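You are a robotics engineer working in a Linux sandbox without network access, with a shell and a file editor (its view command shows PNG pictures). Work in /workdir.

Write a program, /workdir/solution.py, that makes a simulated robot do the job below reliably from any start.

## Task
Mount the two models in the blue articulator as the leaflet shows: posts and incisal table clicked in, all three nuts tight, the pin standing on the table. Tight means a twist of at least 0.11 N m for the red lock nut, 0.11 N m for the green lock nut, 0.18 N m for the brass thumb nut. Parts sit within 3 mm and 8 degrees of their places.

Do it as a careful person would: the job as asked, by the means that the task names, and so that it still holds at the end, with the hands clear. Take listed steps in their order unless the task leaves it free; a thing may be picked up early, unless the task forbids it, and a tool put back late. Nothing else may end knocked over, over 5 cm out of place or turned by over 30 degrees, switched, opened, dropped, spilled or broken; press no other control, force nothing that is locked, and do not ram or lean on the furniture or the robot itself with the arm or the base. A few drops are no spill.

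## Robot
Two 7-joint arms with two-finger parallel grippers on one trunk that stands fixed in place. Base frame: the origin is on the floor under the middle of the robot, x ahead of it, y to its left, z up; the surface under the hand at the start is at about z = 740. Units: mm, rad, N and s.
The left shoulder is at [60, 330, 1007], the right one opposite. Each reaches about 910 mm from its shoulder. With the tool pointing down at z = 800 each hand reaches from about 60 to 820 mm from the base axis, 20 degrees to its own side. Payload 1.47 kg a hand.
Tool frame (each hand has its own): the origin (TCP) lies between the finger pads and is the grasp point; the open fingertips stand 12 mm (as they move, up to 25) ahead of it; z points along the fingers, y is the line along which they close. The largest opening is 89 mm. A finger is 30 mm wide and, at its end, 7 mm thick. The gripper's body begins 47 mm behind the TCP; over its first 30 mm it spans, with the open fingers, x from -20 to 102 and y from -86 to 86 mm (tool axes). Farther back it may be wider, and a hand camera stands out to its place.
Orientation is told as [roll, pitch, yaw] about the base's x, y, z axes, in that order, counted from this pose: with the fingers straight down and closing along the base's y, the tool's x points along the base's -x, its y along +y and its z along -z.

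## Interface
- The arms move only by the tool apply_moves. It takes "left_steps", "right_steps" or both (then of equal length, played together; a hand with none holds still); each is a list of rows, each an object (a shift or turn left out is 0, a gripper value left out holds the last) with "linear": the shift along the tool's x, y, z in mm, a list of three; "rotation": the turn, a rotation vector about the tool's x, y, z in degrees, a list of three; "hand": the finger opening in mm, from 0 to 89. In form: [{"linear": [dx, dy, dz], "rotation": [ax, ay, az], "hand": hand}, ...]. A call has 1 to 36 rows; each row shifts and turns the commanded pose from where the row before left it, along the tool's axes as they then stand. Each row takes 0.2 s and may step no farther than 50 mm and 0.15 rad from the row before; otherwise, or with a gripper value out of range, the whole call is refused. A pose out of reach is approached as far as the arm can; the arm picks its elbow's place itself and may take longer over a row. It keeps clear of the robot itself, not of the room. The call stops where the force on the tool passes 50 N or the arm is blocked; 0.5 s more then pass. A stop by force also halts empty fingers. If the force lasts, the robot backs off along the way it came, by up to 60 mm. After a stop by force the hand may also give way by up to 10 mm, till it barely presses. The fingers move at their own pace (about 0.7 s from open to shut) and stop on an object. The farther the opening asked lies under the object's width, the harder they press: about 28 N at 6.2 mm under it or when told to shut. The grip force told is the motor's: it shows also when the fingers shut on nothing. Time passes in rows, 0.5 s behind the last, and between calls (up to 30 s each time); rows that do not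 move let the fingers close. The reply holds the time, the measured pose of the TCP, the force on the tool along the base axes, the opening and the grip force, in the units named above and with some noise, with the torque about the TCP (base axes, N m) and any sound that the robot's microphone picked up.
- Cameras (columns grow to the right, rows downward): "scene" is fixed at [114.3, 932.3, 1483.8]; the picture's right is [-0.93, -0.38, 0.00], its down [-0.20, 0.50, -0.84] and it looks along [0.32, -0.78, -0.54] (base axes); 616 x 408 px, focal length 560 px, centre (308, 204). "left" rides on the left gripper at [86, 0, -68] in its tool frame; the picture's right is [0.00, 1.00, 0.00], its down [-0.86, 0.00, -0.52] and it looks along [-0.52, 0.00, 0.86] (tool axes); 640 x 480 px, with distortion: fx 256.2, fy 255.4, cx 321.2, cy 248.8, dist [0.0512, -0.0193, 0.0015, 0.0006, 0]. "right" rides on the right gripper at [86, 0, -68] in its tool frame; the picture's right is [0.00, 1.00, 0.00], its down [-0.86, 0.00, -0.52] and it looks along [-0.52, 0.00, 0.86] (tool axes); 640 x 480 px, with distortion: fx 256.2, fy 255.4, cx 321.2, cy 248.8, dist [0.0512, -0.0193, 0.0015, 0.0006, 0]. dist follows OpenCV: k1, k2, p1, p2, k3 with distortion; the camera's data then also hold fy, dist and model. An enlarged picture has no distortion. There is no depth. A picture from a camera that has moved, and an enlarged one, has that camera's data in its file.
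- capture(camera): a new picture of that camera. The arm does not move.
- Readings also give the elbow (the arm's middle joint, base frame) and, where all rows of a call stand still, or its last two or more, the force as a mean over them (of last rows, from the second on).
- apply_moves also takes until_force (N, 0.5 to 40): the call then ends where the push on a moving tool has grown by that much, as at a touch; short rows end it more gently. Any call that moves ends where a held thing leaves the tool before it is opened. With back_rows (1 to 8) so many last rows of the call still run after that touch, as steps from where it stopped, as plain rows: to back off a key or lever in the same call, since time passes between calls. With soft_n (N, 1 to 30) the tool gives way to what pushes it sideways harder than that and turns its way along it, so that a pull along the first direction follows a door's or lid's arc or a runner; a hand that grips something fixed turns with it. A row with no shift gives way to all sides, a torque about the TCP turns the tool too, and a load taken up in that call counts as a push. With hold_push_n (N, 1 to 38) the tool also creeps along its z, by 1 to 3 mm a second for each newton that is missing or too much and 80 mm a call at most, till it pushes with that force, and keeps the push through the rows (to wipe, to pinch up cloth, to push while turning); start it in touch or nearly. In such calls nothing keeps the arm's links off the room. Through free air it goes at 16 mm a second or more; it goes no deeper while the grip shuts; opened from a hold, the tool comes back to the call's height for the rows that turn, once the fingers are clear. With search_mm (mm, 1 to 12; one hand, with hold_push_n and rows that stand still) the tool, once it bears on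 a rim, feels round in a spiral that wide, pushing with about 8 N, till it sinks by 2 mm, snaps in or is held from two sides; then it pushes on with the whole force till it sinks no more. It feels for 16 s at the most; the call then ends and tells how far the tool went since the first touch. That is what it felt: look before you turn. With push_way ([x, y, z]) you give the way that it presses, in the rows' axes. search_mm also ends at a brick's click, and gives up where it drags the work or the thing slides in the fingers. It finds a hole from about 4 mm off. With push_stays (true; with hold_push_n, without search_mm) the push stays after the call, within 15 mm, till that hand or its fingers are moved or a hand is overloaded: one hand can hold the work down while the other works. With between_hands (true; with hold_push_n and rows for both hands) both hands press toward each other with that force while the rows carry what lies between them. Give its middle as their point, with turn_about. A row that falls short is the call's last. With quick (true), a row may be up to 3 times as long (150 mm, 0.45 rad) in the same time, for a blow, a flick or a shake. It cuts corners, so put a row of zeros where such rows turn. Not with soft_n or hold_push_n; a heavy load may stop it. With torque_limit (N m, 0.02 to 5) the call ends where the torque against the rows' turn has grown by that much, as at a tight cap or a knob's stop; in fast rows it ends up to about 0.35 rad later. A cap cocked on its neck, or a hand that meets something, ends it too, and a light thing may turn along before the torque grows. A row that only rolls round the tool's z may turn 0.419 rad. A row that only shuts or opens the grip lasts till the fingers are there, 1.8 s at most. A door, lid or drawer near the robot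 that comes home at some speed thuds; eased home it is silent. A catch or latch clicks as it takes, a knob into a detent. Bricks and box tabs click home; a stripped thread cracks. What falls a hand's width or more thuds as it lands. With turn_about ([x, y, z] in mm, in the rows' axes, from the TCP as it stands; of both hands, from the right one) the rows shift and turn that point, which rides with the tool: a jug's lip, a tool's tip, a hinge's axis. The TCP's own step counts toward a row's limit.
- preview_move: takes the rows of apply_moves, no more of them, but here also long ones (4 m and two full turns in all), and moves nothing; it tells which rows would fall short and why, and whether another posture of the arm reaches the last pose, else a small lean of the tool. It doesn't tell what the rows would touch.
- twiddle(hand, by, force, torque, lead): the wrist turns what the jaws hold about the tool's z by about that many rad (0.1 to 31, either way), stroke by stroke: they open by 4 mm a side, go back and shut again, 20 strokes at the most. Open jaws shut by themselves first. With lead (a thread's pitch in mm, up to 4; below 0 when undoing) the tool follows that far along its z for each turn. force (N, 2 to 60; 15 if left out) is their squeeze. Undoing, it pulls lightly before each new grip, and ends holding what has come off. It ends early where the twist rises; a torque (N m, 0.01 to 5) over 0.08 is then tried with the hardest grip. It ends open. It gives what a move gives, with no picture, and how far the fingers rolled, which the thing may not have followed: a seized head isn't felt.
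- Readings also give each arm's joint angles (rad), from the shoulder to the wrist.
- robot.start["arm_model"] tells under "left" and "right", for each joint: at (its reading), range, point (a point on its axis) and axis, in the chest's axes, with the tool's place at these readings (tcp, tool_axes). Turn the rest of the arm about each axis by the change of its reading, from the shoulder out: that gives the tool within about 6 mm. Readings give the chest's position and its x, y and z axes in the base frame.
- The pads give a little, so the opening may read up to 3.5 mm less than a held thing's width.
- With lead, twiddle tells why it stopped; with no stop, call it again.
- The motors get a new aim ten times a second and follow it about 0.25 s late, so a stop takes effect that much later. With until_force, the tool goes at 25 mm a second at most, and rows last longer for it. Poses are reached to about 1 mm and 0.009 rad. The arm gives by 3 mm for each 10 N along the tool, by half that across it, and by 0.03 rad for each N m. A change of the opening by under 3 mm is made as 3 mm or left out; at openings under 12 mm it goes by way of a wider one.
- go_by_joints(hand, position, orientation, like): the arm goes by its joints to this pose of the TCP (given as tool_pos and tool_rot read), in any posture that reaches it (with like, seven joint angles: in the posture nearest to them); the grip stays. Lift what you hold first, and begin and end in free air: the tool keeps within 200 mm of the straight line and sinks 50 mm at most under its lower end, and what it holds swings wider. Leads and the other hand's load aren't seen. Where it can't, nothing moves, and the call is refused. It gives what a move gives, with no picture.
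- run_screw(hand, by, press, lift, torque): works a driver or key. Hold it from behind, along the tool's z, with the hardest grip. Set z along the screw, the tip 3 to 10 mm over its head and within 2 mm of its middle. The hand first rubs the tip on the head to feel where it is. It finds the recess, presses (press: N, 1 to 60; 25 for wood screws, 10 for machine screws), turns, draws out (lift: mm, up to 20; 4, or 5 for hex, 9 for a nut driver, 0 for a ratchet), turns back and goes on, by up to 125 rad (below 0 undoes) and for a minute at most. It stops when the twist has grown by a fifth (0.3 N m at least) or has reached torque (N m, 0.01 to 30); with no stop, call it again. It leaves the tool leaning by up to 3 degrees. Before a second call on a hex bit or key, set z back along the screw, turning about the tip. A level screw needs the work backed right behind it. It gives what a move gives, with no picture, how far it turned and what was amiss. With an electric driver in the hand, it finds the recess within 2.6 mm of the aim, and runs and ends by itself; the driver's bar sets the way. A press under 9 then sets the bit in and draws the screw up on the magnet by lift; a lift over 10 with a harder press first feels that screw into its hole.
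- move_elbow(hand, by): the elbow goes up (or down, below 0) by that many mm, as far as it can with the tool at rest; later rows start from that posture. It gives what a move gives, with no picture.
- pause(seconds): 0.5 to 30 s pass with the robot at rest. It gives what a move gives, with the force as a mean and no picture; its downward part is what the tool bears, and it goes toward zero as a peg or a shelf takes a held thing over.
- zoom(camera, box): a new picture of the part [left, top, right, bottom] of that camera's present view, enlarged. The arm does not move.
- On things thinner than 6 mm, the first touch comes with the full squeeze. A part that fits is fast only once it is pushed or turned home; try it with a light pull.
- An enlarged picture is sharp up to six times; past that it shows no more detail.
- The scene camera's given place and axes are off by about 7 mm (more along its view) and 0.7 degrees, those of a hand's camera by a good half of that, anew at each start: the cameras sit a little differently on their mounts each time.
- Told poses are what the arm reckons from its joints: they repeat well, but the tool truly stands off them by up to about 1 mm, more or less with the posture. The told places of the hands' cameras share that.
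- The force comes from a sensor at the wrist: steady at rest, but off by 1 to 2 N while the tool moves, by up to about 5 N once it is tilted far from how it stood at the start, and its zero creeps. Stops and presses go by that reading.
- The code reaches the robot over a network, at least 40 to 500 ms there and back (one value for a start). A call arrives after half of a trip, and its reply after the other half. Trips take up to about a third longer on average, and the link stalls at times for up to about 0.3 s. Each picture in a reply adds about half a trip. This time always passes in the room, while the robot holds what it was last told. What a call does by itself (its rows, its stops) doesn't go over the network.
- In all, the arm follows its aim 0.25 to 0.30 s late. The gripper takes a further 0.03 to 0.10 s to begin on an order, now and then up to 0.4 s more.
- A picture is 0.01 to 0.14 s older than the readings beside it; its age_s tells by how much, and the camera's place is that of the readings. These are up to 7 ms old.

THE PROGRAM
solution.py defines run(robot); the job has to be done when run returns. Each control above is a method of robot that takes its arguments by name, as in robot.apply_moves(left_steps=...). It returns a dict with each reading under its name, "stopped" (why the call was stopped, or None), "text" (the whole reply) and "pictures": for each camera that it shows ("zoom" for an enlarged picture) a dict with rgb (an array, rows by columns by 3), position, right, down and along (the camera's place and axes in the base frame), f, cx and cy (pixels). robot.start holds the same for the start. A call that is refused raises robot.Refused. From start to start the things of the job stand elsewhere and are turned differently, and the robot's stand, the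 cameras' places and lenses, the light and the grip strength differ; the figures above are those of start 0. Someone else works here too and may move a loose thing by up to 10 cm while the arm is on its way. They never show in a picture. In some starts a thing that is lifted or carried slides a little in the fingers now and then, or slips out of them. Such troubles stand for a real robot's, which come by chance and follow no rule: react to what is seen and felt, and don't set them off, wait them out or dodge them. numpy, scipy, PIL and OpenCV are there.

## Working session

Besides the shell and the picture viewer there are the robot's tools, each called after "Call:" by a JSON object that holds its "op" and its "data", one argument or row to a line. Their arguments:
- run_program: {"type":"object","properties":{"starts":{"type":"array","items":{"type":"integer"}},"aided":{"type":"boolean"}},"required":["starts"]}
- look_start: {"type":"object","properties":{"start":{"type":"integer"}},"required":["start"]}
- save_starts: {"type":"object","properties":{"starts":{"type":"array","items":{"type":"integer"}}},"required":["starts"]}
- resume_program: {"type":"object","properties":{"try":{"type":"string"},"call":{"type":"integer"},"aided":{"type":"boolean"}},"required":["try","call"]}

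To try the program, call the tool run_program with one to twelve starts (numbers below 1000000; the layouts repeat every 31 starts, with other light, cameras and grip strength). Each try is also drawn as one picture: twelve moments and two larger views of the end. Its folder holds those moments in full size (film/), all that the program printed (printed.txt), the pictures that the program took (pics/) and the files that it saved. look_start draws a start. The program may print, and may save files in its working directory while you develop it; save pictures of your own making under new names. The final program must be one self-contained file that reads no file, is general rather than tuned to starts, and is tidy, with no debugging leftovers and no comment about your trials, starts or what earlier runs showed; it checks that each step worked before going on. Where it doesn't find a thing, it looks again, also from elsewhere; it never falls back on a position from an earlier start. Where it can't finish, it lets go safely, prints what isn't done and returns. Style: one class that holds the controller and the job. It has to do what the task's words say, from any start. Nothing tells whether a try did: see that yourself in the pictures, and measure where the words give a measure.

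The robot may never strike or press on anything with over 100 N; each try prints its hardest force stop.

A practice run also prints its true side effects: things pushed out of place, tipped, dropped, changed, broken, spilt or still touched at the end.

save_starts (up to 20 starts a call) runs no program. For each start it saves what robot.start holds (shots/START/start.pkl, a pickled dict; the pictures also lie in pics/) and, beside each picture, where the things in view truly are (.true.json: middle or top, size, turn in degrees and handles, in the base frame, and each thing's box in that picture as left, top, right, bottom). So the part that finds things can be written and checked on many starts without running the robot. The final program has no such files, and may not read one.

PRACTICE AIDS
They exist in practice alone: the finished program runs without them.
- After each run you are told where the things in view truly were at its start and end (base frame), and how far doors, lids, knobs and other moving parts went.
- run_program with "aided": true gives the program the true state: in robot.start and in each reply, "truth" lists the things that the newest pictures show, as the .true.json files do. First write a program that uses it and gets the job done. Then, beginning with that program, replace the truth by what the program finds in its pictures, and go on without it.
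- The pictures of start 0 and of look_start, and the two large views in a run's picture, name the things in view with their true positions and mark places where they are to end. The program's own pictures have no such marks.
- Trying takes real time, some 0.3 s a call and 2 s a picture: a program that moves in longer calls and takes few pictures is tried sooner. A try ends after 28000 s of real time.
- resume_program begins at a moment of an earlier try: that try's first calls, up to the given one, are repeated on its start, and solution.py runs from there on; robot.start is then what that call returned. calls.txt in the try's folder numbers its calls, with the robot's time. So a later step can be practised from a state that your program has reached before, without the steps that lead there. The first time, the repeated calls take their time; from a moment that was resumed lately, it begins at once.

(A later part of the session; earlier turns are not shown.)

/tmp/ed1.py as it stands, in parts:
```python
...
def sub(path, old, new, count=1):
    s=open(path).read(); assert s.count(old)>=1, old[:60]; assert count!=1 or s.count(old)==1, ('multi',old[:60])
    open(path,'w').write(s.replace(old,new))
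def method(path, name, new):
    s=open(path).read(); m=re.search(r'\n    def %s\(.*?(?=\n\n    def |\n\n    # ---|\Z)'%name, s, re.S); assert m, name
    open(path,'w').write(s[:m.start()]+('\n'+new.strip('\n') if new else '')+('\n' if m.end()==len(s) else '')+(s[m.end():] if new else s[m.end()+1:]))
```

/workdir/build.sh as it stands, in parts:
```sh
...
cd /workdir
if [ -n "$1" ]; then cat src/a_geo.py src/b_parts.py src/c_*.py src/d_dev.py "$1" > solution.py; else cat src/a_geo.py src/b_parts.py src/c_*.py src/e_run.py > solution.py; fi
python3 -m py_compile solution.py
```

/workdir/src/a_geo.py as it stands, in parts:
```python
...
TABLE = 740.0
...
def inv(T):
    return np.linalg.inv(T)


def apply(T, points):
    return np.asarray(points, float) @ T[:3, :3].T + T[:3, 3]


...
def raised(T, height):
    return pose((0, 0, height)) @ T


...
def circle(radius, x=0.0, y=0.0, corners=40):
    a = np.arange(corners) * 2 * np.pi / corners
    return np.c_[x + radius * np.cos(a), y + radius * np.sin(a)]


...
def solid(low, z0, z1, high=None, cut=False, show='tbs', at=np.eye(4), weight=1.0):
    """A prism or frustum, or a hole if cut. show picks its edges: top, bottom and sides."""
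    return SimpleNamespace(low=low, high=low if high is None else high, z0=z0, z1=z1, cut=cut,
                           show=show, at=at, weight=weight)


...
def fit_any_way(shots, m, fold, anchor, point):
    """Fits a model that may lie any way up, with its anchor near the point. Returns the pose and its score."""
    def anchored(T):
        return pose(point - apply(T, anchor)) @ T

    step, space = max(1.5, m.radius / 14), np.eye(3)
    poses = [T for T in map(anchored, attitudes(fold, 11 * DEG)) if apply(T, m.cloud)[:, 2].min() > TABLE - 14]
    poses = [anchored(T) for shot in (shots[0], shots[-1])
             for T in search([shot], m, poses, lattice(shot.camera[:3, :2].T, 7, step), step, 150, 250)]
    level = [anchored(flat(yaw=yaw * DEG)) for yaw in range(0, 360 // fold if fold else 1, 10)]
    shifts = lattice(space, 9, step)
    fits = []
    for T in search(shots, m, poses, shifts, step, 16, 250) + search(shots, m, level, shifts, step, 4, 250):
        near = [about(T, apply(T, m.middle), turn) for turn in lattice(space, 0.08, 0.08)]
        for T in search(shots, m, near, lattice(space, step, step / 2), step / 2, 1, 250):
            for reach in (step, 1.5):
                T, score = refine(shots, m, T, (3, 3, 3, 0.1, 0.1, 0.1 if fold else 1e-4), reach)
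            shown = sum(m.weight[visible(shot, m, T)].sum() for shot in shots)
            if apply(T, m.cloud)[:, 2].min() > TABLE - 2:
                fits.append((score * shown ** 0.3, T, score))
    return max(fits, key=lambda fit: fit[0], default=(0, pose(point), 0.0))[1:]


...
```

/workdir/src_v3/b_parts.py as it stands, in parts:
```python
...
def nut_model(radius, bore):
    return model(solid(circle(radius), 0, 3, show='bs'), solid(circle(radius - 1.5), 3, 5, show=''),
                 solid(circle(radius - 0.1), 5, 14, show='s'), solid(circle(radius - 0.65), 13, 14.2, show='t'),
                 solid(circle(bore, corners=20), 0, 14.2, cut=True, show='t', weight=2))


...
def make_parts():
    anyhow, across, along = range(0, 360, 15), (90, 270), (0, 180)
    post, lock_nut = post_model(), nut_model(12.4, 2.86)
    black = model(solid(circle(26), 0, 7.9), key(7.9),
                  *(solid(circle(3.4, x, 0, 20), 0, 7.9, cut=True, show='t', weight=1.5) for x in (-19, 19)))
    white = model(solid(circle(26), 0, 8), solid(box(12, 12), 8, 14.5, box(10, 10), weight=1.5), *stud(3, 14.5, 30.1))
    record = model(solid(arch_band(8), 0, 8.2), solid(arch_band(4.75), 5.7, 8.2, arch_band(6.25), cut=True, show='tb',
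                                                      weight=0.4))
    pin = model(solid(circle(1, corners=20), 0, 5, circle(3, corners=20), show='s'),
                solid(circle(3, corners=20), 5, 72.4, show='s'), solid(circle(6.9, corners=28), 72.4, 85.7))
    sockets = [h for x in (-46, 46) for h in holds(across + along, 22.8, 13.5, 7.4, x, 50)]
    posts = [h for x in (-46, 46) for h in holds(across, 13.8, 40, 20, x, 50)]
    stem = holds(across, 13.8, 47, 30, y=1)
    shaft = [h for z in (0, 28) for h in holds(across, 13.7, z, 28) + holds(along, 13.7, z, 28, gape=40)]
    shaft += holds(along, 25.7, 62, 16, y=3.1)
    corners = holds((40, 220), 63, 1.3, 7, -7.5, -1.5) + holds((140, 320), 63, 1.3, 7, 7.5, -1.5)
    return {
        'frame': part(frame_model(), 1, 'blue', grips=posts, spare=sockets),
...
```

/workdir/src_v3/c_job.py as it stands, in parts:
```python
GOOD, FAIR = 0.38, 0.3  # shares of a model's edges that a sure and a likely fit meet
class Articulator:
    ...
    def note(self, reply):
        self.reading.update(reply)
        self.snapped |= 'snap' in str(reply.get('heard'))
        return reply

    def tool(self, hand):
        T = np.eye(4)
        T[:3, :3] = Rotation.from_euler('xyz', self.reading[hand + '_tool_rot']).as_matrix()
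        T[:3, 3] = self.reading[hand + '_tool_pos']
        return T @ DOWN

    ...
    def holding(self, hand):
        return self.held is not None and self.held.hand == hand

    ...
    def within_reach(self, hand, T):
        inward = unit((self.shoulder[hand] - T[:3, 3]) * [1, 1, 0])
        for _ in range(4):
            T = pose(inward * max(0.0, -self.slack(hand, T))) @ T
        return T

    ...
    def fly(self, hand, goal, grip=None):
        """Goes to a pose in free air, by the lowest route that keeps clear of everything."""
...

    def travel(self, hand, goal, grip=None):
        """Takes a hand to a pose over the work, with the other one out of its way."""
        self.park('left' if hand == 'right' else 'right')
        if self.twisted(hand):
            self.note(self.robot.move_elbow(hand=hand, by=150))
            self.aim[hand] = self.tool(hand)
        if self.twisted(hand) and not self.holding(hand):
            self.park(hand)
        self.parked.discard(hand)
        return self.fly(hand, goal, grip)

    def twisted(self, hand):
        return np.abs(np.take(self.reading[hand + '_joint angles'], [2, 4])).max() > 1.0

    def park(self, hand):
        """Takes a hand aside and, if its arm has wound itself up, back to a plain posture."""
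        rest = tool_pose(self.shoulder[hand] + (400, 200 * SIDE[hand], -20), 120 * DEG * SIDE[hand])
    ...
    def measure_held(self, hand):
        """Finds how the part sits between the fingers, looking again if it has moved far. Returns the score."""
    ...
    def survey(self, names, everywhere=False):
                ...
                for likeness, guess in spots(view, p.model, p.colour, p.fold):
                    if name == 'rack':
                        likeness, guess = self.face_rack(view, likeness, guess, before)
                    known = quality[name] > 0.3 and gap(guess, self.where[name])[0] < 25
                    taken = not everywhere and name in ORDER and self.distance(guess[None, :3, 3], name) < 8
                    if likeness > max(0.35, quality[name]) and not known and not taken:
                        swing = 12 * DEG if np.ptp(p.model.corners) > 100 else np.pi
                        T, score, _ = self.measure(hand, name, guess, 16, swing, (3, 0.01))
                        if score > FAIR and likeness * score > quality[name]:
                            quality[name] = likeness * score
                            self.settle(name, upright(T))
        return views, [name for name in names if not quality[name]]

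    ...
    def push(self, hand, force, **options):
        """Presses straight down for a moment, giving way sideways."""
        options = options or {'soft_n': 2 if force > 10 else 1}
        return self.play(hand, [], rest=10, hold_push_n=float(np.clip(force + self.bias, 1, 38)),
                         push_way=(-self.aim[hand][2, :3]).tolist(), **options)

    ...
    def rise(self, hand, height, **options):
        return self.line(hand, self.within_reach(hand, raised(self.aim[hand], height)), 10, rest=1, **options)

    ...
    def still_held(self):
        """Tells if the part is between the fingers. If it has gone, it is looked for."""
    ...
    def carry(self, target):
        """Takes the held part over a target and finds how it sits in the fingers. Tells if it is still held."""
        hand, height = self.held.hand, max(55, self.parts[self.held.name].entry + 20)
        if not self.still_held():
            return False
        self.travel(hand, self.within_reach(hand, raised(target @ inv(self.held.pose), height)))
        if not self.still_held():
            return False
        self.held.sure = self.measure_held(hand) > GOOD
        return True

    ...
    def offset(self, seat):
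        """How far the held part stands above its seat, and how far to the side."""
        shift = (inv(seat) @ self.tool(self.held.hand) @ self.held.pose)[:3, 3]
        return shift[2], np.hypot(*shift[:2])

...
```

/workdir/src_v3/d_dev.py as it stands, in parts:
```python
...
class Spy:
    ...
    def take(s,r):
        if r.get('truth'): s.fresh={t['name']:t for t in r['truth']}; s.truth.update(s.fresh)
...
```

View /tmp/m.png

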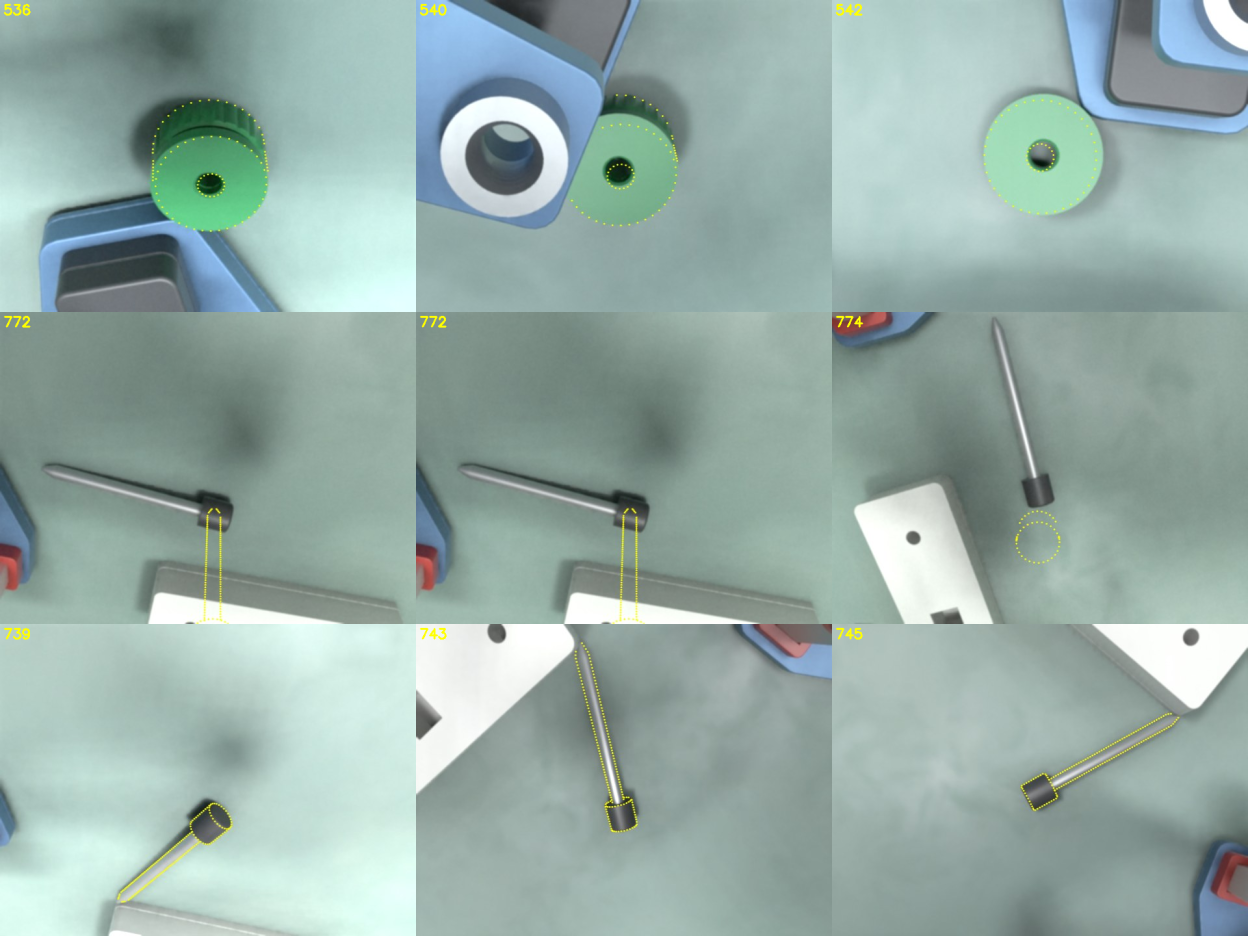

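```bash
cd /workdir && cat > /tmp/ed13.py <<'EOF'
import sys; sys.path.insert(0,'/tmp')
from ed1 import *
A='src/a_geo.py'; B='src/b_parts.py'; C='src/c_job.py'
sub(B,"""                 solid(circle(bore, corners=20), 0, 14.2, cut=True, show='t', weight=2))""","""                 solid(circle(bore, corners=20), 0, 14.2, cut=True, show='t', weight=2),
                 solid(circle(bore + 0.4, corners=20), 0, 0.5, cut=True, show='b', weight=2))""")
sub(B,"solid(circle(6.9, corners=28), 72.4, 85.7))","solid(circle(6.9, corners=28), 72.4, 85.7, weight=2.5))")
sub(A,"if apply(T, m.cloud)[:, 2].min() > TABLE - 2:","if apply(T, m.cloud)[:, 2].min() > TABLE - 4:")
sub(C,"if score > FAIR and likeness * score > quality[name]:","if score > (FAIR if everywhere else GOOD) and likeness * score > quality[name]:")
method(C,'travel','''
    def travel(self, hand, goal, grip=None):
        """Takes a hand to a pose over the work, with the other one out of its way. Tells if it got there."""
        self.park('left' if hand == 'right' else 'right')
        for _ in range(2):
            if self.twisted(hand):
                self.note(self.robot.move_elbow(hand=hand, by=150))
                self.aim[hand] = self.tool(hand)
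            if self.twisted(hand, 1.9 if self.holding(hand) else 1.0):
                self.park(hand)
            self.parked.discard(hand)
            arrived = self.fly(hand, goal, grip)
            if not self.twisted(hand, 1.9):
                break
        return arrived
''')
method(C,'twisted','''
    def twisted(self, hand, limit=1.0):
        return np.abs(np.take(self.reading[hand + '_joint angles'], [2, 4])).max() > limit
''')
sub(C,"        self.travel(hand, self.within_reach(hand, raised(target @ inv(self.held.pose), height)))\n","        arrived = self.travel(hand, self.within_reach(hand, raised(target @ inv(self.held.pose), height)))\n")
sub(C,"self.held.sure = self.measure_held(hand) > GOOD","self.held.sure = self.measure_held(hand) > GOOD and arrived")
sub(C,'''            if not self.still_held():
                return False
            self.push(hand, force)
''','''            if not self.still_held():
                return False
            if self.offset(seat)[1] > 6:
                self.rise(hand, 20)
                break
            self.push(hand, force)
''')
EOF
python3 /tmp/ed13.py; ./build.sh dev/x.py; sed -i 's/if np.linalg.norm(pt-t\[.centre.\])>45: continue/if name not in sys.argv[3:] or (np.linalg.norm(pt-t["centre"])>45 and sc0<0.27) or any(np.linalg.norm(pt-q)<12 for q in done): continue\n    done.append(pt)/; s/^k=0/k=0; done=[]/' /tmp/t12.py; export OMP_NUM_THREADS=1; (timeout 570 python3 /tmp/t12.py 0 29 pin "green nut" "red nut" "brass nut" > /tmp/o1 2>&1 & timeout 570 python3 /tmp/t12.py 1 29 pin "green nut" "red nut" "brass nut" > /tmp/o2 2>&1; wait); cat /tmp/o1 /tmp/o2
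```

```text
29 62 red nut 5 0.58 -> 0.59 lean 1 true 0 err [ 0.1 -0.1  0.1] anchor [-1.  0.  1.] 14s
29 62 pin 5 0.28 -> 0.25 lean 102 true 87 err [54.1 37.6 13.5] anchor [-11.  28.   4.] 7s
29 62 pin 5 0.3 -> 0.51 lean 103 true 87 err [92.7 43.4  8.5] anchor [12. -5. -3.] 8s
29 63 brass nut 5 0.7 -> 0.70 lean 90 true 90 err [-0.4  0.2  0.3] anchor [ 3.  3. -4.] 16s
29 63 pin 5 0.27 -> 0.40 lean 86 true 87 err [0.  0.4 0.7] anchor [ 3. -2.  3.] 6s
29 63 pin 5 0.5 -> 0.27 lean 104 true 87 err [55.3 95.3 10. ] anchor [21. -8. -0.] 5s
29 68 pin 5 0.39 -> 0.37 lean 101 true 87 err [144.8 132.5   4.5] anchor [ 12. -12.  -6.] 8s
29 70 green nut 5 0.57 -> 0.56 lean 90 true 90 err [-0.1  1.4  0.2] anchor [-0.  0.  3.] 15s
29 70 brass nut 5 0.6 -> 0.59 lean 0 true 0 err [-0.2  1.   0.4] anchor [ 0.  1. -1.] 15s
29 71 green nut 5 0.35 -> 0.56 lean 179 true 20 err [ 30.9  -4.8 -72.8] anchor [ 2. -1.  0.] 15s
29 75 pin 5 0.29 -> 0.23 lean 95 true 87 err [91.9 99.  16. ] anchor [ 13. -21.  11.] 8s
29 75 pin 5 0.28 -> 0.29 lean 73 true 87 err [73.  96.6  8.2] anchor [ 2. -6. -3.] 8s
29 62 red nut 5 0.6 -> 0.60 lean 90 true 90 err [0.1 0.5 0.1] anchor [ 2. -2. -2.] 14s
29 62 pin 5 0.34 -> 0.48 lean 87 true 87 err [ 1.1 -0.3  0.7] anchor [ 3. -2.  3.] 9s
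29 62 pin 5 0.31 -> 0.36 lean 71 true 87 err [63.9  1.6  9.3] anchor [ 3.  0. -3.] 8s
29 62 pin 5 0.27 -> 0.20 lean 101 true 87 err [55.6 46.2 15.4] anchor [ 13. -10.   3.] 9s
29 63 brass nut 5 0.56 -> 0.56 lean 0 true 0 err [-0.1  0.3  0.3] anchor [ 2. -0. -1.] 13s
29 63 pin 5 0.29 -> 0.33 lean 75 true 87 err [69.5 46.8  6. ] anchor [ 8. -1. -8.] 6s
29 68 pin 5 0.29 -> 0.40 lean 92 true 87 err [ 0.4 -0.4  3.6] anchor [3. 1. 1.] 9s
29 68 pin 5 0.43 -> 0.30 lean 79 true 87 err [124.1  74.5  11.3] anchor [ 3. -3. -5.] 8s
29 70 green nut 5 0.66 -> 0.64 lean 0 true 0 err [-1.   1.2  0.3] anchor [-1.  0.  1.] 12s
29 70 pin 5 0.54 -> 0.53 lean 83 true 82 err [-0.9  1.5  0.4] anchor [-4. -2.  1.] 9s
29 75 pin 5 0.0 -> 0.52 lean 86 true 87 err [-0.1 -0.2  0.1] anchor [ 1. -4.  3.] 9s
29 75 pin 5 0.27 -> 0.32 lean 86 true 87 err [ 69.2 110.4   6.5] anchor [6. 5. 5.] 8s
```

```bash
cd /workdir && wc -l src/*.py && cat build.sh && ls runs | tail -30
```

```text
  473 src/a_geo.py
  240 src/b_parts.py
  873 src/c_job.py
  130 src/d_dev.py
    4 src/e_run.py
 1720 total
#!/bin/bash
# usage: build.sh [experiment.py]
cd /workdir
if [ -n "$1" ]; then cat src/a_geo.py src/b_parts.py src/c_*.py src/d_dev.py "$1" > solution.py; else cat src/a_geo.py src/b_parts.py src/c_*.py src/e_run.py > solution.py; fi
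python3 -m py_compile solution.py
021_start14
021_start2
021_start3
022_start35
022_start36
022_start37
022_start38
022_start39
022_start40
022_start41
022_start42
022_start43
022_start44
022_start45
022_start46
023_start46
024_start35
025_start35
026_start64
026_start66
026_start67
026_start69
027_start69
028_start69
029_start62
029_start63
029_start68
029_start70
029_start71
029_start75
```

```bash
cd /workdir && cat src/a_geo.py
```

```text
"""Mounts the two dental models in the blue articulator, step by step as its leaflet shows.

Parts are found by colour in pictures from the hand cameras and measured by fitting edge models
to enlarged pictures. Poses are 4 x 4 matrices; units are mm, rad and N.
"""
from contextlib import suppress
from functools import cache, partial
from itertools import islice, product
from types import SimpleNamespace

import cv2
import numpy as np
from scipy import ndimage
from scipy.interpolate import CubicSpline
from scipy.spatial import cKDTree
from scipy.spatial.transform import Rotation

DEG = np.pi / 180
TABLE = 740.0
VOXEL = 0.5


# ---------------------------------------------------------------- poses

def pose(shift=(0, 0, 0), turn=(0, 0, 0)):
    T = np.eye(4)
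    T[:3, :3] = Rotation.from_rotvec(turn).as_matrix()
    T[:3, 3] = shift
    return T


def flat(x=0.0, y=0.0, z=0.0, yaw=0.0):
    return pose((x, y, z), (0, 0, yaw))


def inv(T):
    return np.linalg.inv(T)


def apply(T, points):
    return np.asarray(points, float) @ T[:3, :3].T + T[:3, 3]


def unit(v):
    return v / np.maximum(np.linalg.norm(v, axis=-1, keepdims=True), 1e-9)


def turn_of(T):
    return Rotation.from_matrix(T[:3, :3]).as_rotvec()


def yaw_of(T):
    return np.arctan2(-T[0, 1], T[1, 1])


def upright(T):
    """The pose that a part would have there if it stood flat on the table."""
    return flat(*T[:2, 3], TABLE, yaw_of(T))


def lean_of(T):
    return np.arccos(np.clip(T[2, 2], -1, 1))


def standing(T):
    return lean_of(T) < 4 * DEG and T[2, 3] < TABLE + 2


def tumbled(T):
    return lean_of(T) > 10 * DEG


def wrap(angle, period=2 * np.pi):
    return (angle + period / 2) % period - period / 2


def raised(T, height):
    return pose((0, 0, height)) @ T


def about(T, point, turn):
    """T turned about a point, both given in the base frame."""
    return pose(point, turn) @ pose(-np.asarray(point)) @ T


def gap(A, B):
    """Distance and angle between two poses."""
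    return np.linalg.norm(A[:3, 3] - B[:3, 3]), np.linalg.norm(turn_of(inv(A) @ B))


def lattice(axes, span, step):
    """Shifts along the axes, up to span either way."""
    steps = np.arange(-round(span / step), round(span / step) + 1) * step
    return np.array(list(product(steps, repeat=len(axes)))) @ np.asarray(axes, float)


def attitudes(fold, spacing):
    """Evenly spread turns of a thing that looks the same at fold turns about its z (0: at any)."""
    count, steps = int(4 * np.pi / spacing ** 2), int(2 * np.pi / spacing / fold) if fold else 1
    return [flat(yaw=2.39996 * k) @ pose(turn=(np.arccos(1 - (2 * k + 1) / count), 0, 0))
            @ flat(yaw=2 * np.pi * step / steps / max(fold, 1)) for k in range(count) for step in range(steps)]


def between(A, B, step=40.0, turn=0.13):
    """Evenly spaced poses on the straight way from A to B, without A."""
    distance, angle = gap(A, B)
    count = int(np.ceil(max(distance / step, angle / turn, 1e-3)))
    shift, twist = B[:3, 3] - A[:3, 3], turn_of(inv(A) @ B)
    return [pose(shift * k / count) @ A @ pose(turn=twist * k / count) for k in range(1, count + 1)]


# ---------------------------------------------------------------- edge models

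def circle(radius, x=0.0, y=0.0, corners=40):
    a = np.arange(corners) * 2 * np.pi / corners
    return np.c_[x + radius * np.cos(a), y + radius * np.sin(a)]


def rounded(corners, radii):
    corners, out = np.array(corners, float), []
    for a, b, c, r in zip(np.roll(corners, 1, 0), corners, np.roll(corners, -1, 0),
                          np.broadcast_to(radii, len(corners))):
        if r <= 0:
            out.append(b)
            continue
        u, v = unit(a - b), unit(c - b)
        half = np.arccos(u @ v) / 2
        middle, arc = b + unit(u + v) * r / np.sin(half), np.pi - 2 * half
        first, last = b + u * r / np.tan(half) - middle, b + v * r / np.tan(half) - middle
        out += [middle + (first * np.sin((1 - t) * arc) + last * np.sin(t * arc)) / np.sin(arc)
                for t in np.linspace(0, 1, 5 if arc > 0.7 else 2)]
    return np.array(out)


def box(width, depth, x=0.0, y=0.0, radius=0.0):
    return rounded(np.array([[1, -1], [1, 1], [-1, 1], [-1, -1]]) * [width / 2, depth / 2] + [x, y], radius)


def mirrored(half, radii):
    return rounded(np.r_[half, np.array(half)[::-1] * [-1, 1]], radii + radii[::-1])


def solid(low, z0, z1, high=None, cut=False, show='tbs', at=np.eye(4), weight=1.0):
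    """A prism or frustum, or a hole if cut. show picks its edges: top, bottom and sides."""
    return SimpleNamespace(low=low, high=low if high is None else high, z0=z0, z1=z1, cut=cut,
                           show=show, at=at, weight=weight)


def solid_edges(s, spacing=1.3):
    """Points along a solid's edges, each with its tangent and the normals of its two faces."""
    n = len(s.low)
    low, high = np.c_[s.low, np.full(n, s.z0)], np.c_[s.high, np.full(n, s.z1)]
    low_next, high_next, up = np.roll(low, -1, 0), np.roll(high, -1, 0), np.tile([0, 0, 1.0], (n, 1))
    side = unit(np.cross(low_next - low, high - low)) * (-1 if s.cut else 1)
    before, always = np.roll(side, 1, 0), np.ones(n, bool)
    kinds = {'t': (high, high_next, side, up, side + up, always),
             'b': (low, low_next, side, -up, side + up, always),
             's': (low, high, side, before, side + before, (side * before).sum(1) < 0.6)}
    a, b, face1, face2, out, sharp = (np.concatenate(c) for c in zip(*(kinds[k] for k in s.show)))
    length = np.linalg.norm(b - a, axis=1)
    counts = np.maximum(1, np.round(length / spacing)).astype(int)
    i = np.repeat(np.arange(len(a)), counts)
    t = np.concatenate([(np.arange(k) + 0.5) / k for k in counts])[:, None]
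    R = s.at[:3, :3].T
    return (apply(s.at, a[i] * (1 - t) + b[i] * t), unit(b - a)[i] @ R, face1[i] @ R, face2[i] @ R,
            unit(out)[i] @ R, sharp[i], s.weight * np.minimum(length / counts / spacing, 1)[i])


def model(*solids):
    """Edge points to fit, voxels to tell what is hidden, and a point cloud to keep clear of."""
    m = SimpleNamespace()
    m.points, m.tangent, m.face1, m.face2, m.out, m.sharp, m.weight = (
        np.concatenate(c) for c in zip(*(solid_edges(s) for s in solids if s.show)))
    m.corners = np.concatenate([apply(s.at, np.c_[ring, np.full(len(ring), z)]) for s in solids
                                if not s.cut for ring, z in ((s.low, s.z0), (s.high, s.z1))])
    m.low, m.high = m.corners.min(0), m.corners.max(0)
    m.middle, m.radius = (m.low + m.high) / 2, np.linalg.norm(m.high - m.low) / 2
    m.voxels = np.zeros(np.ceil((m.high - m.low) / VOXEL).astype(int), bool)
    for s in solids:
        origin = np.r_[s.low, s.high].min(0)
        size = np.ceil((np.r_[s.low, s.high].max(0) - origin) * 4).astype(int) + 1
        for z in np.arange(s.z0 + 0.15, s.z1, 0.4):
            ring = s.low + (s.high - s.low) * (z - s.z0) / (s.z1 - s.z0)
            mask = np.zeros(size[::-1], np.uint8)
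            cv2.fillPoly(mask, [np.round((ring - origin) * 4).astype(np.int32)], 1)
            if not s.cut:
                mask = cv2.erode(mask, np.ones((3, 3), np.uint8), borderValue=0)
            xy = np.argwhere(mask.T) / 4 + origin
            cells = np.floor((apply(s.at, np.c_[xy, np.full(len(xy), z)]) - m.low) / VOXEL).astype(int)
            cells = cells[((cells >= 0) & (cells < m.voxels.shape)).all(1)]
            m.voxels[tuple(cells.T)] = not s.cut
    skin = np.argwhere(m.voxels & ~ndimage.binary_erosion(m.voxels))
    m.cloud = m.low + (skin[np.unique(skin // 9, axis=0, return_index=True)[1]] + 0.5) * VOXEL
    return m


def blocked(m, points, eye):
    """Which of the points the model hides from the eye, all in the model's own frame."""
    ray = unit(eye - points)
    ray[np.abs(ray) < 1e-6] = 1e-6
    a, b = (m.low - points) / ray, (m.high - points) / ray
    enter = np.maximum(np.minimum(a, b).max(1), 0)
    leave = np.minimum(np.maximum(a, b).min(1), np.linalg.norm(eye - points, axis=1))
    hidden, k = np.zeros(len(points), bool), np.flatnonzero(leave > enter)
    if len(k):
        inside = (leave - enter)[k, None]
        t = enter[k, None] + inside * np.linspace(0, 1, int(inside.max() / 0.9) + 2)
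        cells = ((points[k, None] + t[..., None] * ray[k, None] - m.low) / VOXEL).astype(int)
        cells = np.clip(cells, 0, np.array(m.voxels.shape) - 1)
        hidden[k] = m.voxels[cells[..., 0], cells[..., 1], cells[..., 2]].any(1)
    return hidden


def visible(shot, m, T, every=1):
    """Indices of the edge points that the shot shows, with its others, (model, pose) pairs, in the way."""
    eye = apply(inv(T), shot.camera[:3, 3])
    ray = unit(eye - m.points)
    facing1, facing2 = (ray * m.face1).sum(1), (ray * m.face2).sum(1)
    shown = np.where(m.sharp, np.maximum(facing1, facing2) > 0.05, facing1 * facing2 < 0)
    k = np.flatnonzero(shown & (np.abs((ray * m.tangent).sum(1)) < 0.95))[::every]
    k = k[~blocked(m, m.points[k] + 0.7 * m.out[k], eye)]
    for other, at in shot.others:
        k = k[~blocked(other, apply(inv(at) @ T, m.points[k] + 0.7 * m.out[k]), apply(inv(at), shot.camera[:3, 3]))]
    return k


# ---------------------------------------------------------------- fitting models to pictures

def project(shot, points, camera=None):
    """Pixels and depths of points in an undistorted picture."""
    d = apply(inv(shot.camera if camera is None else camera), points)
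    depth = np.maximum(d[..., 2], 1.0)
    return shot.f * d[..., :2] / depth[..., None] + [shot.cx, shot.cy], depth


def sample(image, pixels):
    pixels = pixels.astype(np.float32)
    return cv2.remap(image, pixels[..., 0], pixels[..., 1], cv2.INTER_LINEAR, borderMode=cv2.BORDER_REPLICATE)


def find_edges(shot, m, T, reach):
    """For each edge point in view, the three strongest colour steps across it within reach."""
    k = visible(shot, m, T)
    pixels, depth = project(shot, apply(T, m.points[k]))
    inside = (pixels > 4).all(1) & (pixels < np.array(shot.image.shape[1::-1]) - 5).all(1)
    k, pixels, scale = k[inside], pixels[inside], depth[inside] / shot.f
    if len(k) < 12:
        return None
    along = unit(project(shot, apply(T, m.points[k] + 0.2 * m.tangent[k]))[0] - pixels)
    across = along[:, ::-1] * [1, -1]
    length = int(np.ceil(reach / np.median(scale))) + 3
    s = np.arange(-length, length + 1.0)
    line = pixels[:, None] + s[:, None] * across[:, None]
    profile = np.mean([sample(shot.image, line + a * along[:, None]) for a in (-3, -1.5, 0, 1.5, 3)], 0)
    step = np.linalg.norm(profile[:, 2:] - profile[:, :-2], axis=2)
    step /= np.sqrt(np.linalg.norm(profile.mean(1), axis=1) + 30)[:, None]
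    a, b, c = step[:, :-2], step[:, 1:-1], step[:, 2:]
    peak = np.where((b >= a) & (b > c), b, 0)
    row, best = np.arange(len(k))[:, None], np.argsort(-peak, 1)[:, :3]
    fine = np.clip(0.5 * (a - c)[row, best] / np.minimum((a - 2 * b + c)[row, best], -1e-6), -0.5, 0.5)
    g = peak[row, best]
    return SimpleNamespace(shot=shot, points=m.points[k], weight=m.weight[k], across=across, scale=scale,
                           at=(pixels * across).sum(1)[:, None] + s[2:-2][best] + fine,
                           strength=g ** 2 / (g ** 2 + 0.2) * np.sqrt(g / np.maximum(g[:, :1], 1e-6)))


def edge_errors(edges, T, camera=None):
    pixels = project(edges.shot, apply(T, edges.points), camera)[0]
    return ((pixels * edges.across).sum(1)[:, None] - edges.at) * edges.scale[:, None]


def solve(errors, edges, x, spread, tolerance):
    """Robust step on the unknowns x, held to zero by their spread. Also tells the share of edges met."""
    now = errors(x)
    slope = np.stack([(errors(x + 1e-3 * d) - now)[:, 0] / 1e-3 for d in np.diag(spread)], 1)
    strength, weight = np.concatenate([e.strength for e in edges]), np.concatenate([e.weight for e in edges])
    row, step = np.arange(len(now)), np.zeros(len(x))
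    for _ in range(10):
        match = strength / (1 + ((now + (slope @ step)[:, None]) / tolerance) ** 2) ** 2
        best = match.argmax(1)
        w = match[row, best] * weight / 0.4 ** 2
        step = -np.linalg.solve(slope.T @ (slope * w[:, None]) + np.eye(len(x)),
                                slope.T @ (w * now[row, best]) + x / spread)
    return x + step * spread, match[row, best] @ weight / weight.sum()


def refine(shots, m, T, spread, reach=2.5):
    """Fits the pose near T; spread is the doubt in its shifts and turns. Returns it and its score."""
    def moved(x):
        return T @ pose(m.middle) @ pose(x[:3], x[3:]) @ pose(-m.middle)

    x, score = np.zeros(6), 0.0
    finest = max(0.7, 2.2 * project(shots[0], apply(T, m.middle))[1] / shots[0].f)
    for width in np.maximum([reach, 0.6 * reach, 0.4 * reach, 0, 0], finest):
        edges = list(filter(None, (find_edges(shot, m, moved(x), width) for shot in shots)))
        if not edges:
            return T, 0.0
        x, score = solve(lambda y: np.concatenate([edge_errors(e, moved(y)) for e in edges]), edges, x,
                         np.array(spread), 0.4 * width)
    return moved(x), score


def edge_maps(shot, shrink):
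    """How clearly an edge of each of eight directions passes near each pixel of the shrunk picture."""
    image = cv2.resize(shot.image, None, fx=shrink, fy=shrink, interpolation=cv2.INTER_AREA)
    dx, dy = cv2.Sobel(image, -1, 1, 0) / 4, cv2.Sobel(image, -1, 0, 1) / 4
    level = np.linalg.norm(cv2.blur(image, (3, 3)), axis=2) + 30
    steps = [np.linalg.norm(dx * np.cos(a) + dy * np.sin(a), axis=2) for a in np.arange(8) * np.pi / 8]
    maps = []
    for k in range(8):
        g = np.maximum(steps[k] - 1.3 * steps[k - 4], 0) ** 2 / level
        g = g / (g + 0.6)
        maps.append(0.5 * (cv2.GaussianBlur(g, (0, 0), 0.8) + cv2.dilate(g, np.ones((3, 3), np.uint8))))
    return np.pad(maps, ((0, 0), (1, 1), (1, 1)))


def search(shots, m, poses, shifts, step, keep=3, detail=500):
    """Slides each pose over the pictures' edges, by shifts about a step apart. Returns the best few that differ."""
    shrinks = [min(1.0, 1.3 * project(shot, apply(poses[0], m.middle))[1] / shot.f / step) for shot in shots]
    layers, found = [(shot, shrink, edge_maps(shot, shrink)) for shot, shrink in zip(shots, shrinks)], []
    for T in poses:
        met, shown = np.zeros(len(shifts)), 0.0
        for shot, shrink, maps in layers:
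            k = visible(shot, m, T, 1 + len(m.points) // detail)
            points = apply(T, m.points[k])
            along = project(shot, apply(T, m.points[k] + 0.2 * m.tangent[k]))[0] - project(shot, points)[0]
            direction = np.round(np.arctan2(along[:, 0], -along[:, 1]) * 8 / np.pi).astype(int) % 8
            pixels = ((project(shot, points + shifts[:, None])[0] + 0.5) * shrink + 1).astype(int)
            u, v = np.clip(pixels[..., 0], 0, maps.shape[2] - 1), np.clip(pixels[..., 1], 0, maps.shape[1] - 1)
            met, shown = met + maps[direction, v, u] @ m.weight[k], shown + m.weight[k].sum()
        if shown > 3:
            found.append((met.max() / shown ** 0.7, pose(shifts[met.argmax()]) @ T))
    best = []
    for _, T in sorted(found, key=lambda f: -f[0]):
        if len(best) < keep and all(np.dot(gap(T, B), [1, m.radius]) > 4 * step for B in best):
            best.append(T)
    return best


def fit_any_way(shots, m, fold, anchor, point):
    """Fits a model that may lie any way up, with its anchor near the point. Returns the pose and its score."""
    def anchored(T):
        return pose(point - apply(T, anchor)) @ T

    step, space = max(1.5, m.radius / 14), np.eye(3)
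    poses = [T for T in map(anchored, attitudes(fold, 11 * DEG)) if apply(T, m.cloud)[:, 2].min() > TABLE - 14]
    poses = [anchored(T) for shot in (shots[0], shots[-1])
             for T in search([shot], m, poses, lattice(shot.camera[:3, :2].T, 7, step), step, 150, 250)]
    level = [anchored(flat(yaw=yaw * DEG)) for yaw in range(0, 360 // fold if fold else 1, 10)]
    shifts = lattice(space, 9, step)
    fits = []
    for T in search(shots, m, poses, shifts, step, 16, 250) + search(shots, m, level, shifts, step, 4, 250):
        near = [about(T, apply(T, m.middle), turn) for turn in lattice(space, 0.08, 0.08)]
        for T in search(shots, m, near, lattice(space, step, step / 2), step / 2, 1, 250):
            for reach in (step, 1.5):
                T, score = refine(shots, m, T, (3, 3, 3, 0.1, 0.1, 0.1 if fold else 1e-4), reach)
            shown = sum(m.weight[visible(shot, m, T)].sum() for shot in shots)
            if apply(T, m.cloud)[:, 2].min() > TABLE - 4:
                fits.append((score * shown ** 0.3, T, score))
    return max(fits, key=lambda fit: fit[0], default=(0, pose(point), 0.0))[1:]


# ---------------------------------------------------------------- wide views of the table

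CELL = 3.0
GRID = np.stack(np.meshgrid(np.arange(270, 1000, CELL), np.arange(-660, 540, CELL), indexing='ij'), -1)

# Lowest and highest brightness, redness and blueness, as logarithms of their ratio to the table's.
COLOURS = {'table': ((-0.7, -0.08, -0.07), (0.2, 0.07, 0.06)), 'blue': ((-1.2, -0.5, 0.17), (0.6, 0.0, 0.7)),
           'white': ((0.12, 0.07, -0.04), (1.5, 0.24, 0.13)), 'black': ((-2.5, 0.05, -0.01), (-0.1, 0.26, 0.18)),
           'yellow': ((-1.4, 0.09, -1.5), (1.2, 0.55, -0.06)), 'purple': ((-1.2, 0.2, 0.25), (0.7, 1.0, 1.2)),
           'mint': ((0.17, -0.09, -0.11), (0.9, 0.08, 0.05)), 'green': ((-1.8, -1.5, -1.2), (0.4, -0.14, -0.11)),
           'red': ((-1.8, 0.4, -0.25), (0.6, 2.5, 0.22))}


def from_above(view, image, height):
    """The image laid onto the grid at a height over the table; zero where the view doesn't reach."""
    pixels, depth = project(view, np.dstack([GRID, np.full(GRID.shape[:2], TABLE + height)]))
    seen = (pixels > 1).all(2) & (pixels < np.array(image.shape[1::-1]) - 2).all(2) & (depth > 50)
    return (sample(image.astype(np.float32), pixels).T * seen.T).T


def tones(view):
    """Each pixel's colour relative to that of the table near it, which takes out light and colour cast."""
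    def smooth(image, width):
        small = cv2.resize(image.astype(np.float32), None, fx=0.25, fy=0.25, interpolation=cv2.INTER_AREA)
        return cv2.resize(cv2.GaussianBlur(small, (0, 0), width / 4), image.shape[1::-1])

    red, green, blue = np.log(view.image + 4).transpose(2, 0, 1)
    tone = np.dstack([(red + green + blue) / 3, red - green, blue - green])
    ahead = from_above(view, tone, 0)[(GRID[..., 0] < 760) & (np.abs(GRID[..., 1]) < 450)]
    table = usual = np.median(ahead[ahead[:, 0] > np.log(45)], 0)
    for width, tolerance in ((60, 0.6), (35, 0.35), (22, 0.2)):
        weight = np.exp(-(((tone - table)[..., 0] / tolerance) ** 2 + ((tone - usual)[..., 1] / 0.05) ** 2
                          + ((tone - usual)[..., 2] / 0.04) ** 2) / 2)
        table = (smooth(tone * weight[..., None], width) + 0.1 * table) / (smooth(weight, width)[..., None] + 0.1)
    return tone - table


def painted(view, colour):
    low, high = COLOURS[colour]
    return ((view.tones > low) & (view.tones < high)).all(2)


def spots(view, m, colour, fold):
    """The two likeliest places of a part, with their scores: its colour within its outline and table round it."""
    height = 0.7 * np.percentile(m.cloud[:, 2], 90)
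    inner, outer = (from_above(view, painted(view, c), height) for c in (colour, 'table'))
    outline = np.c_[m.low[:2] + np.argwhere(m.voxels.any(2))[::3] * VOXEL] @ np.eye(2, 3)
    half = int(np.linalg.norm(outline, axis=1).max() / CELL) + 8
    yaws, scores = np.arange(0, 360 / fold if fold else 1, 10) * DEG, []
    for yaw in yaws:
        inside = np.zeros((2 * half + 1,) * 2, bool)
        inside[tuple(np.round(apply(flat(yaw=yaw), outline)[:, :2] / CELL).astype(int).T + half)] = True
        ring = np.abs(ndimage.distance_transform_edt(~inside) * CELL - 10) < 5
        scores.append(cv2.filter2D(inner, -1, inside / inside.sum()) * cv2.filter2D(outer, -1, ring / ring.sum()) ** 2)
    best, turn, found = np.max(scores, 0), np.argmax(scores, 0), []
    for _ in range(2):
        cell = np.unravel_index(best.argmax(), best.shape)
        found.append((best[cell], flat(*GRID[cell], TABLE, yaws[turn[cell]])))
        best[np.linalg.norm(GRID - GRID[cell], axis=2) < half * CELL] = 0
    return found


def cover(view, mask, known, value):
    """Paints over the (model, pose) pairs in a mask of the view."""
    mask = mask.astype(np.uint8)
    for m, T in known:
        hull = cv2.convexHull(project(view, apply(T, m.corners))[0].round().astype(np.int32))
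        cv2.polylines(cv2.fillConvexPoly(mask, hull, value), [hull], True, value, 9)
    return mask


def lumps(views, colour, alike, cloud):
    """Middles and sizes of what has this colour in most views, apart from the (model, pose) pairs alike and the cloud."""
    levels = np.arange(3, 125, 4)
    masks = [cover(view, painted(view, colour), alike, 0) for view in views]
    votes = sum(np.dstack([from_above(view, mask, level) for level in levels]) for view, mask in zip(views, masks))
    cells = np.argwhere(votes > max(1.4, 0.6 * len(views) - 0.4))
    points = np.c_[GRID[cells[:, 0], cells[:, 1]], TABLE + levels[cells[:, 2]]]
    free, filled = cKDTree(cloud).query(points)[0] > 5.5, np.zeros(votes.shape, bool)
    filled[tuple(cells[free].T)] = True
    labels, weights = ndimage.label(filled)[0][tuple(cells.T)], votes[tuple(cells.T)] ** 6
    points[:, 2] -= np.interp(points[:, 2] - TABLE, (30, 60), (6, 0))  # seen from above, low things seem to reach higher
    return [(np.average(points[labels == k], 0, weights[labels == k]), (labels == k).sum())
            for k in np.unique(labels[free]) if (labels == k).sum() > 8]


def relief(views, known):
    """Points on whatever else stands on the table; known are the (model, pose) pairs to leave out.

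    Space is empty where a view sees table through it. Wide things are taken for leaflets that lean back.
    """
    levels = np.arange(0, 55, 6)
    empty = np.zeros(GRID.shape[:2] + levels.shape, bool)
    for view in views:
        even = ndimage.morphological_gradient(view.tones[..., 0], 3) < 0.13
        bare = cover(view, ndimage.binary_opening(painted(view, 'table') & even, np.ones((9, 9))), known, 1)
        empty |= np.dstack([from_above(view, bare, level) > 0.5 for level in levels])
    taken = ndimage.binary_opening(~empty[..., 0], np.ones((3, 3)))
    heights = ndimage.maximum_filter(taken * 6.0 * np.cumprod(~empty, 2).sum(2), 7) * taken
    heights = ndimage.grey_closing(heights, 7)
    wide = ndimage.maximum_filter(ndimage.minimum_filter(taken, 31), 31) & (GRID[..., 0] > 500)
    behind = np.zeros(GRID.shape[1])
    for row in range(len(GRID)):
        behind = (behind + CELL) * wide[row]
        heights[row] = np.where(wide[row], 1.38 * behind + 3, heights[row])
    heights, places = heights[::2, ::2], GRID[::2, ::2]
    lowest = ndimage.minimum_filter(heights, 3)
    layers = [(heights > z) & (lowest < z) for z in range(3, 300, 9)]
    return np.concatenate([np.c_[places[heights > 0], TABLE + heights[heights > 0]]] + [
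        np.c_[places[wall], np.full(wall.sum(), TABLE + 3.0 + 9 * k)] for k, wall in enumerate(layers)])
```

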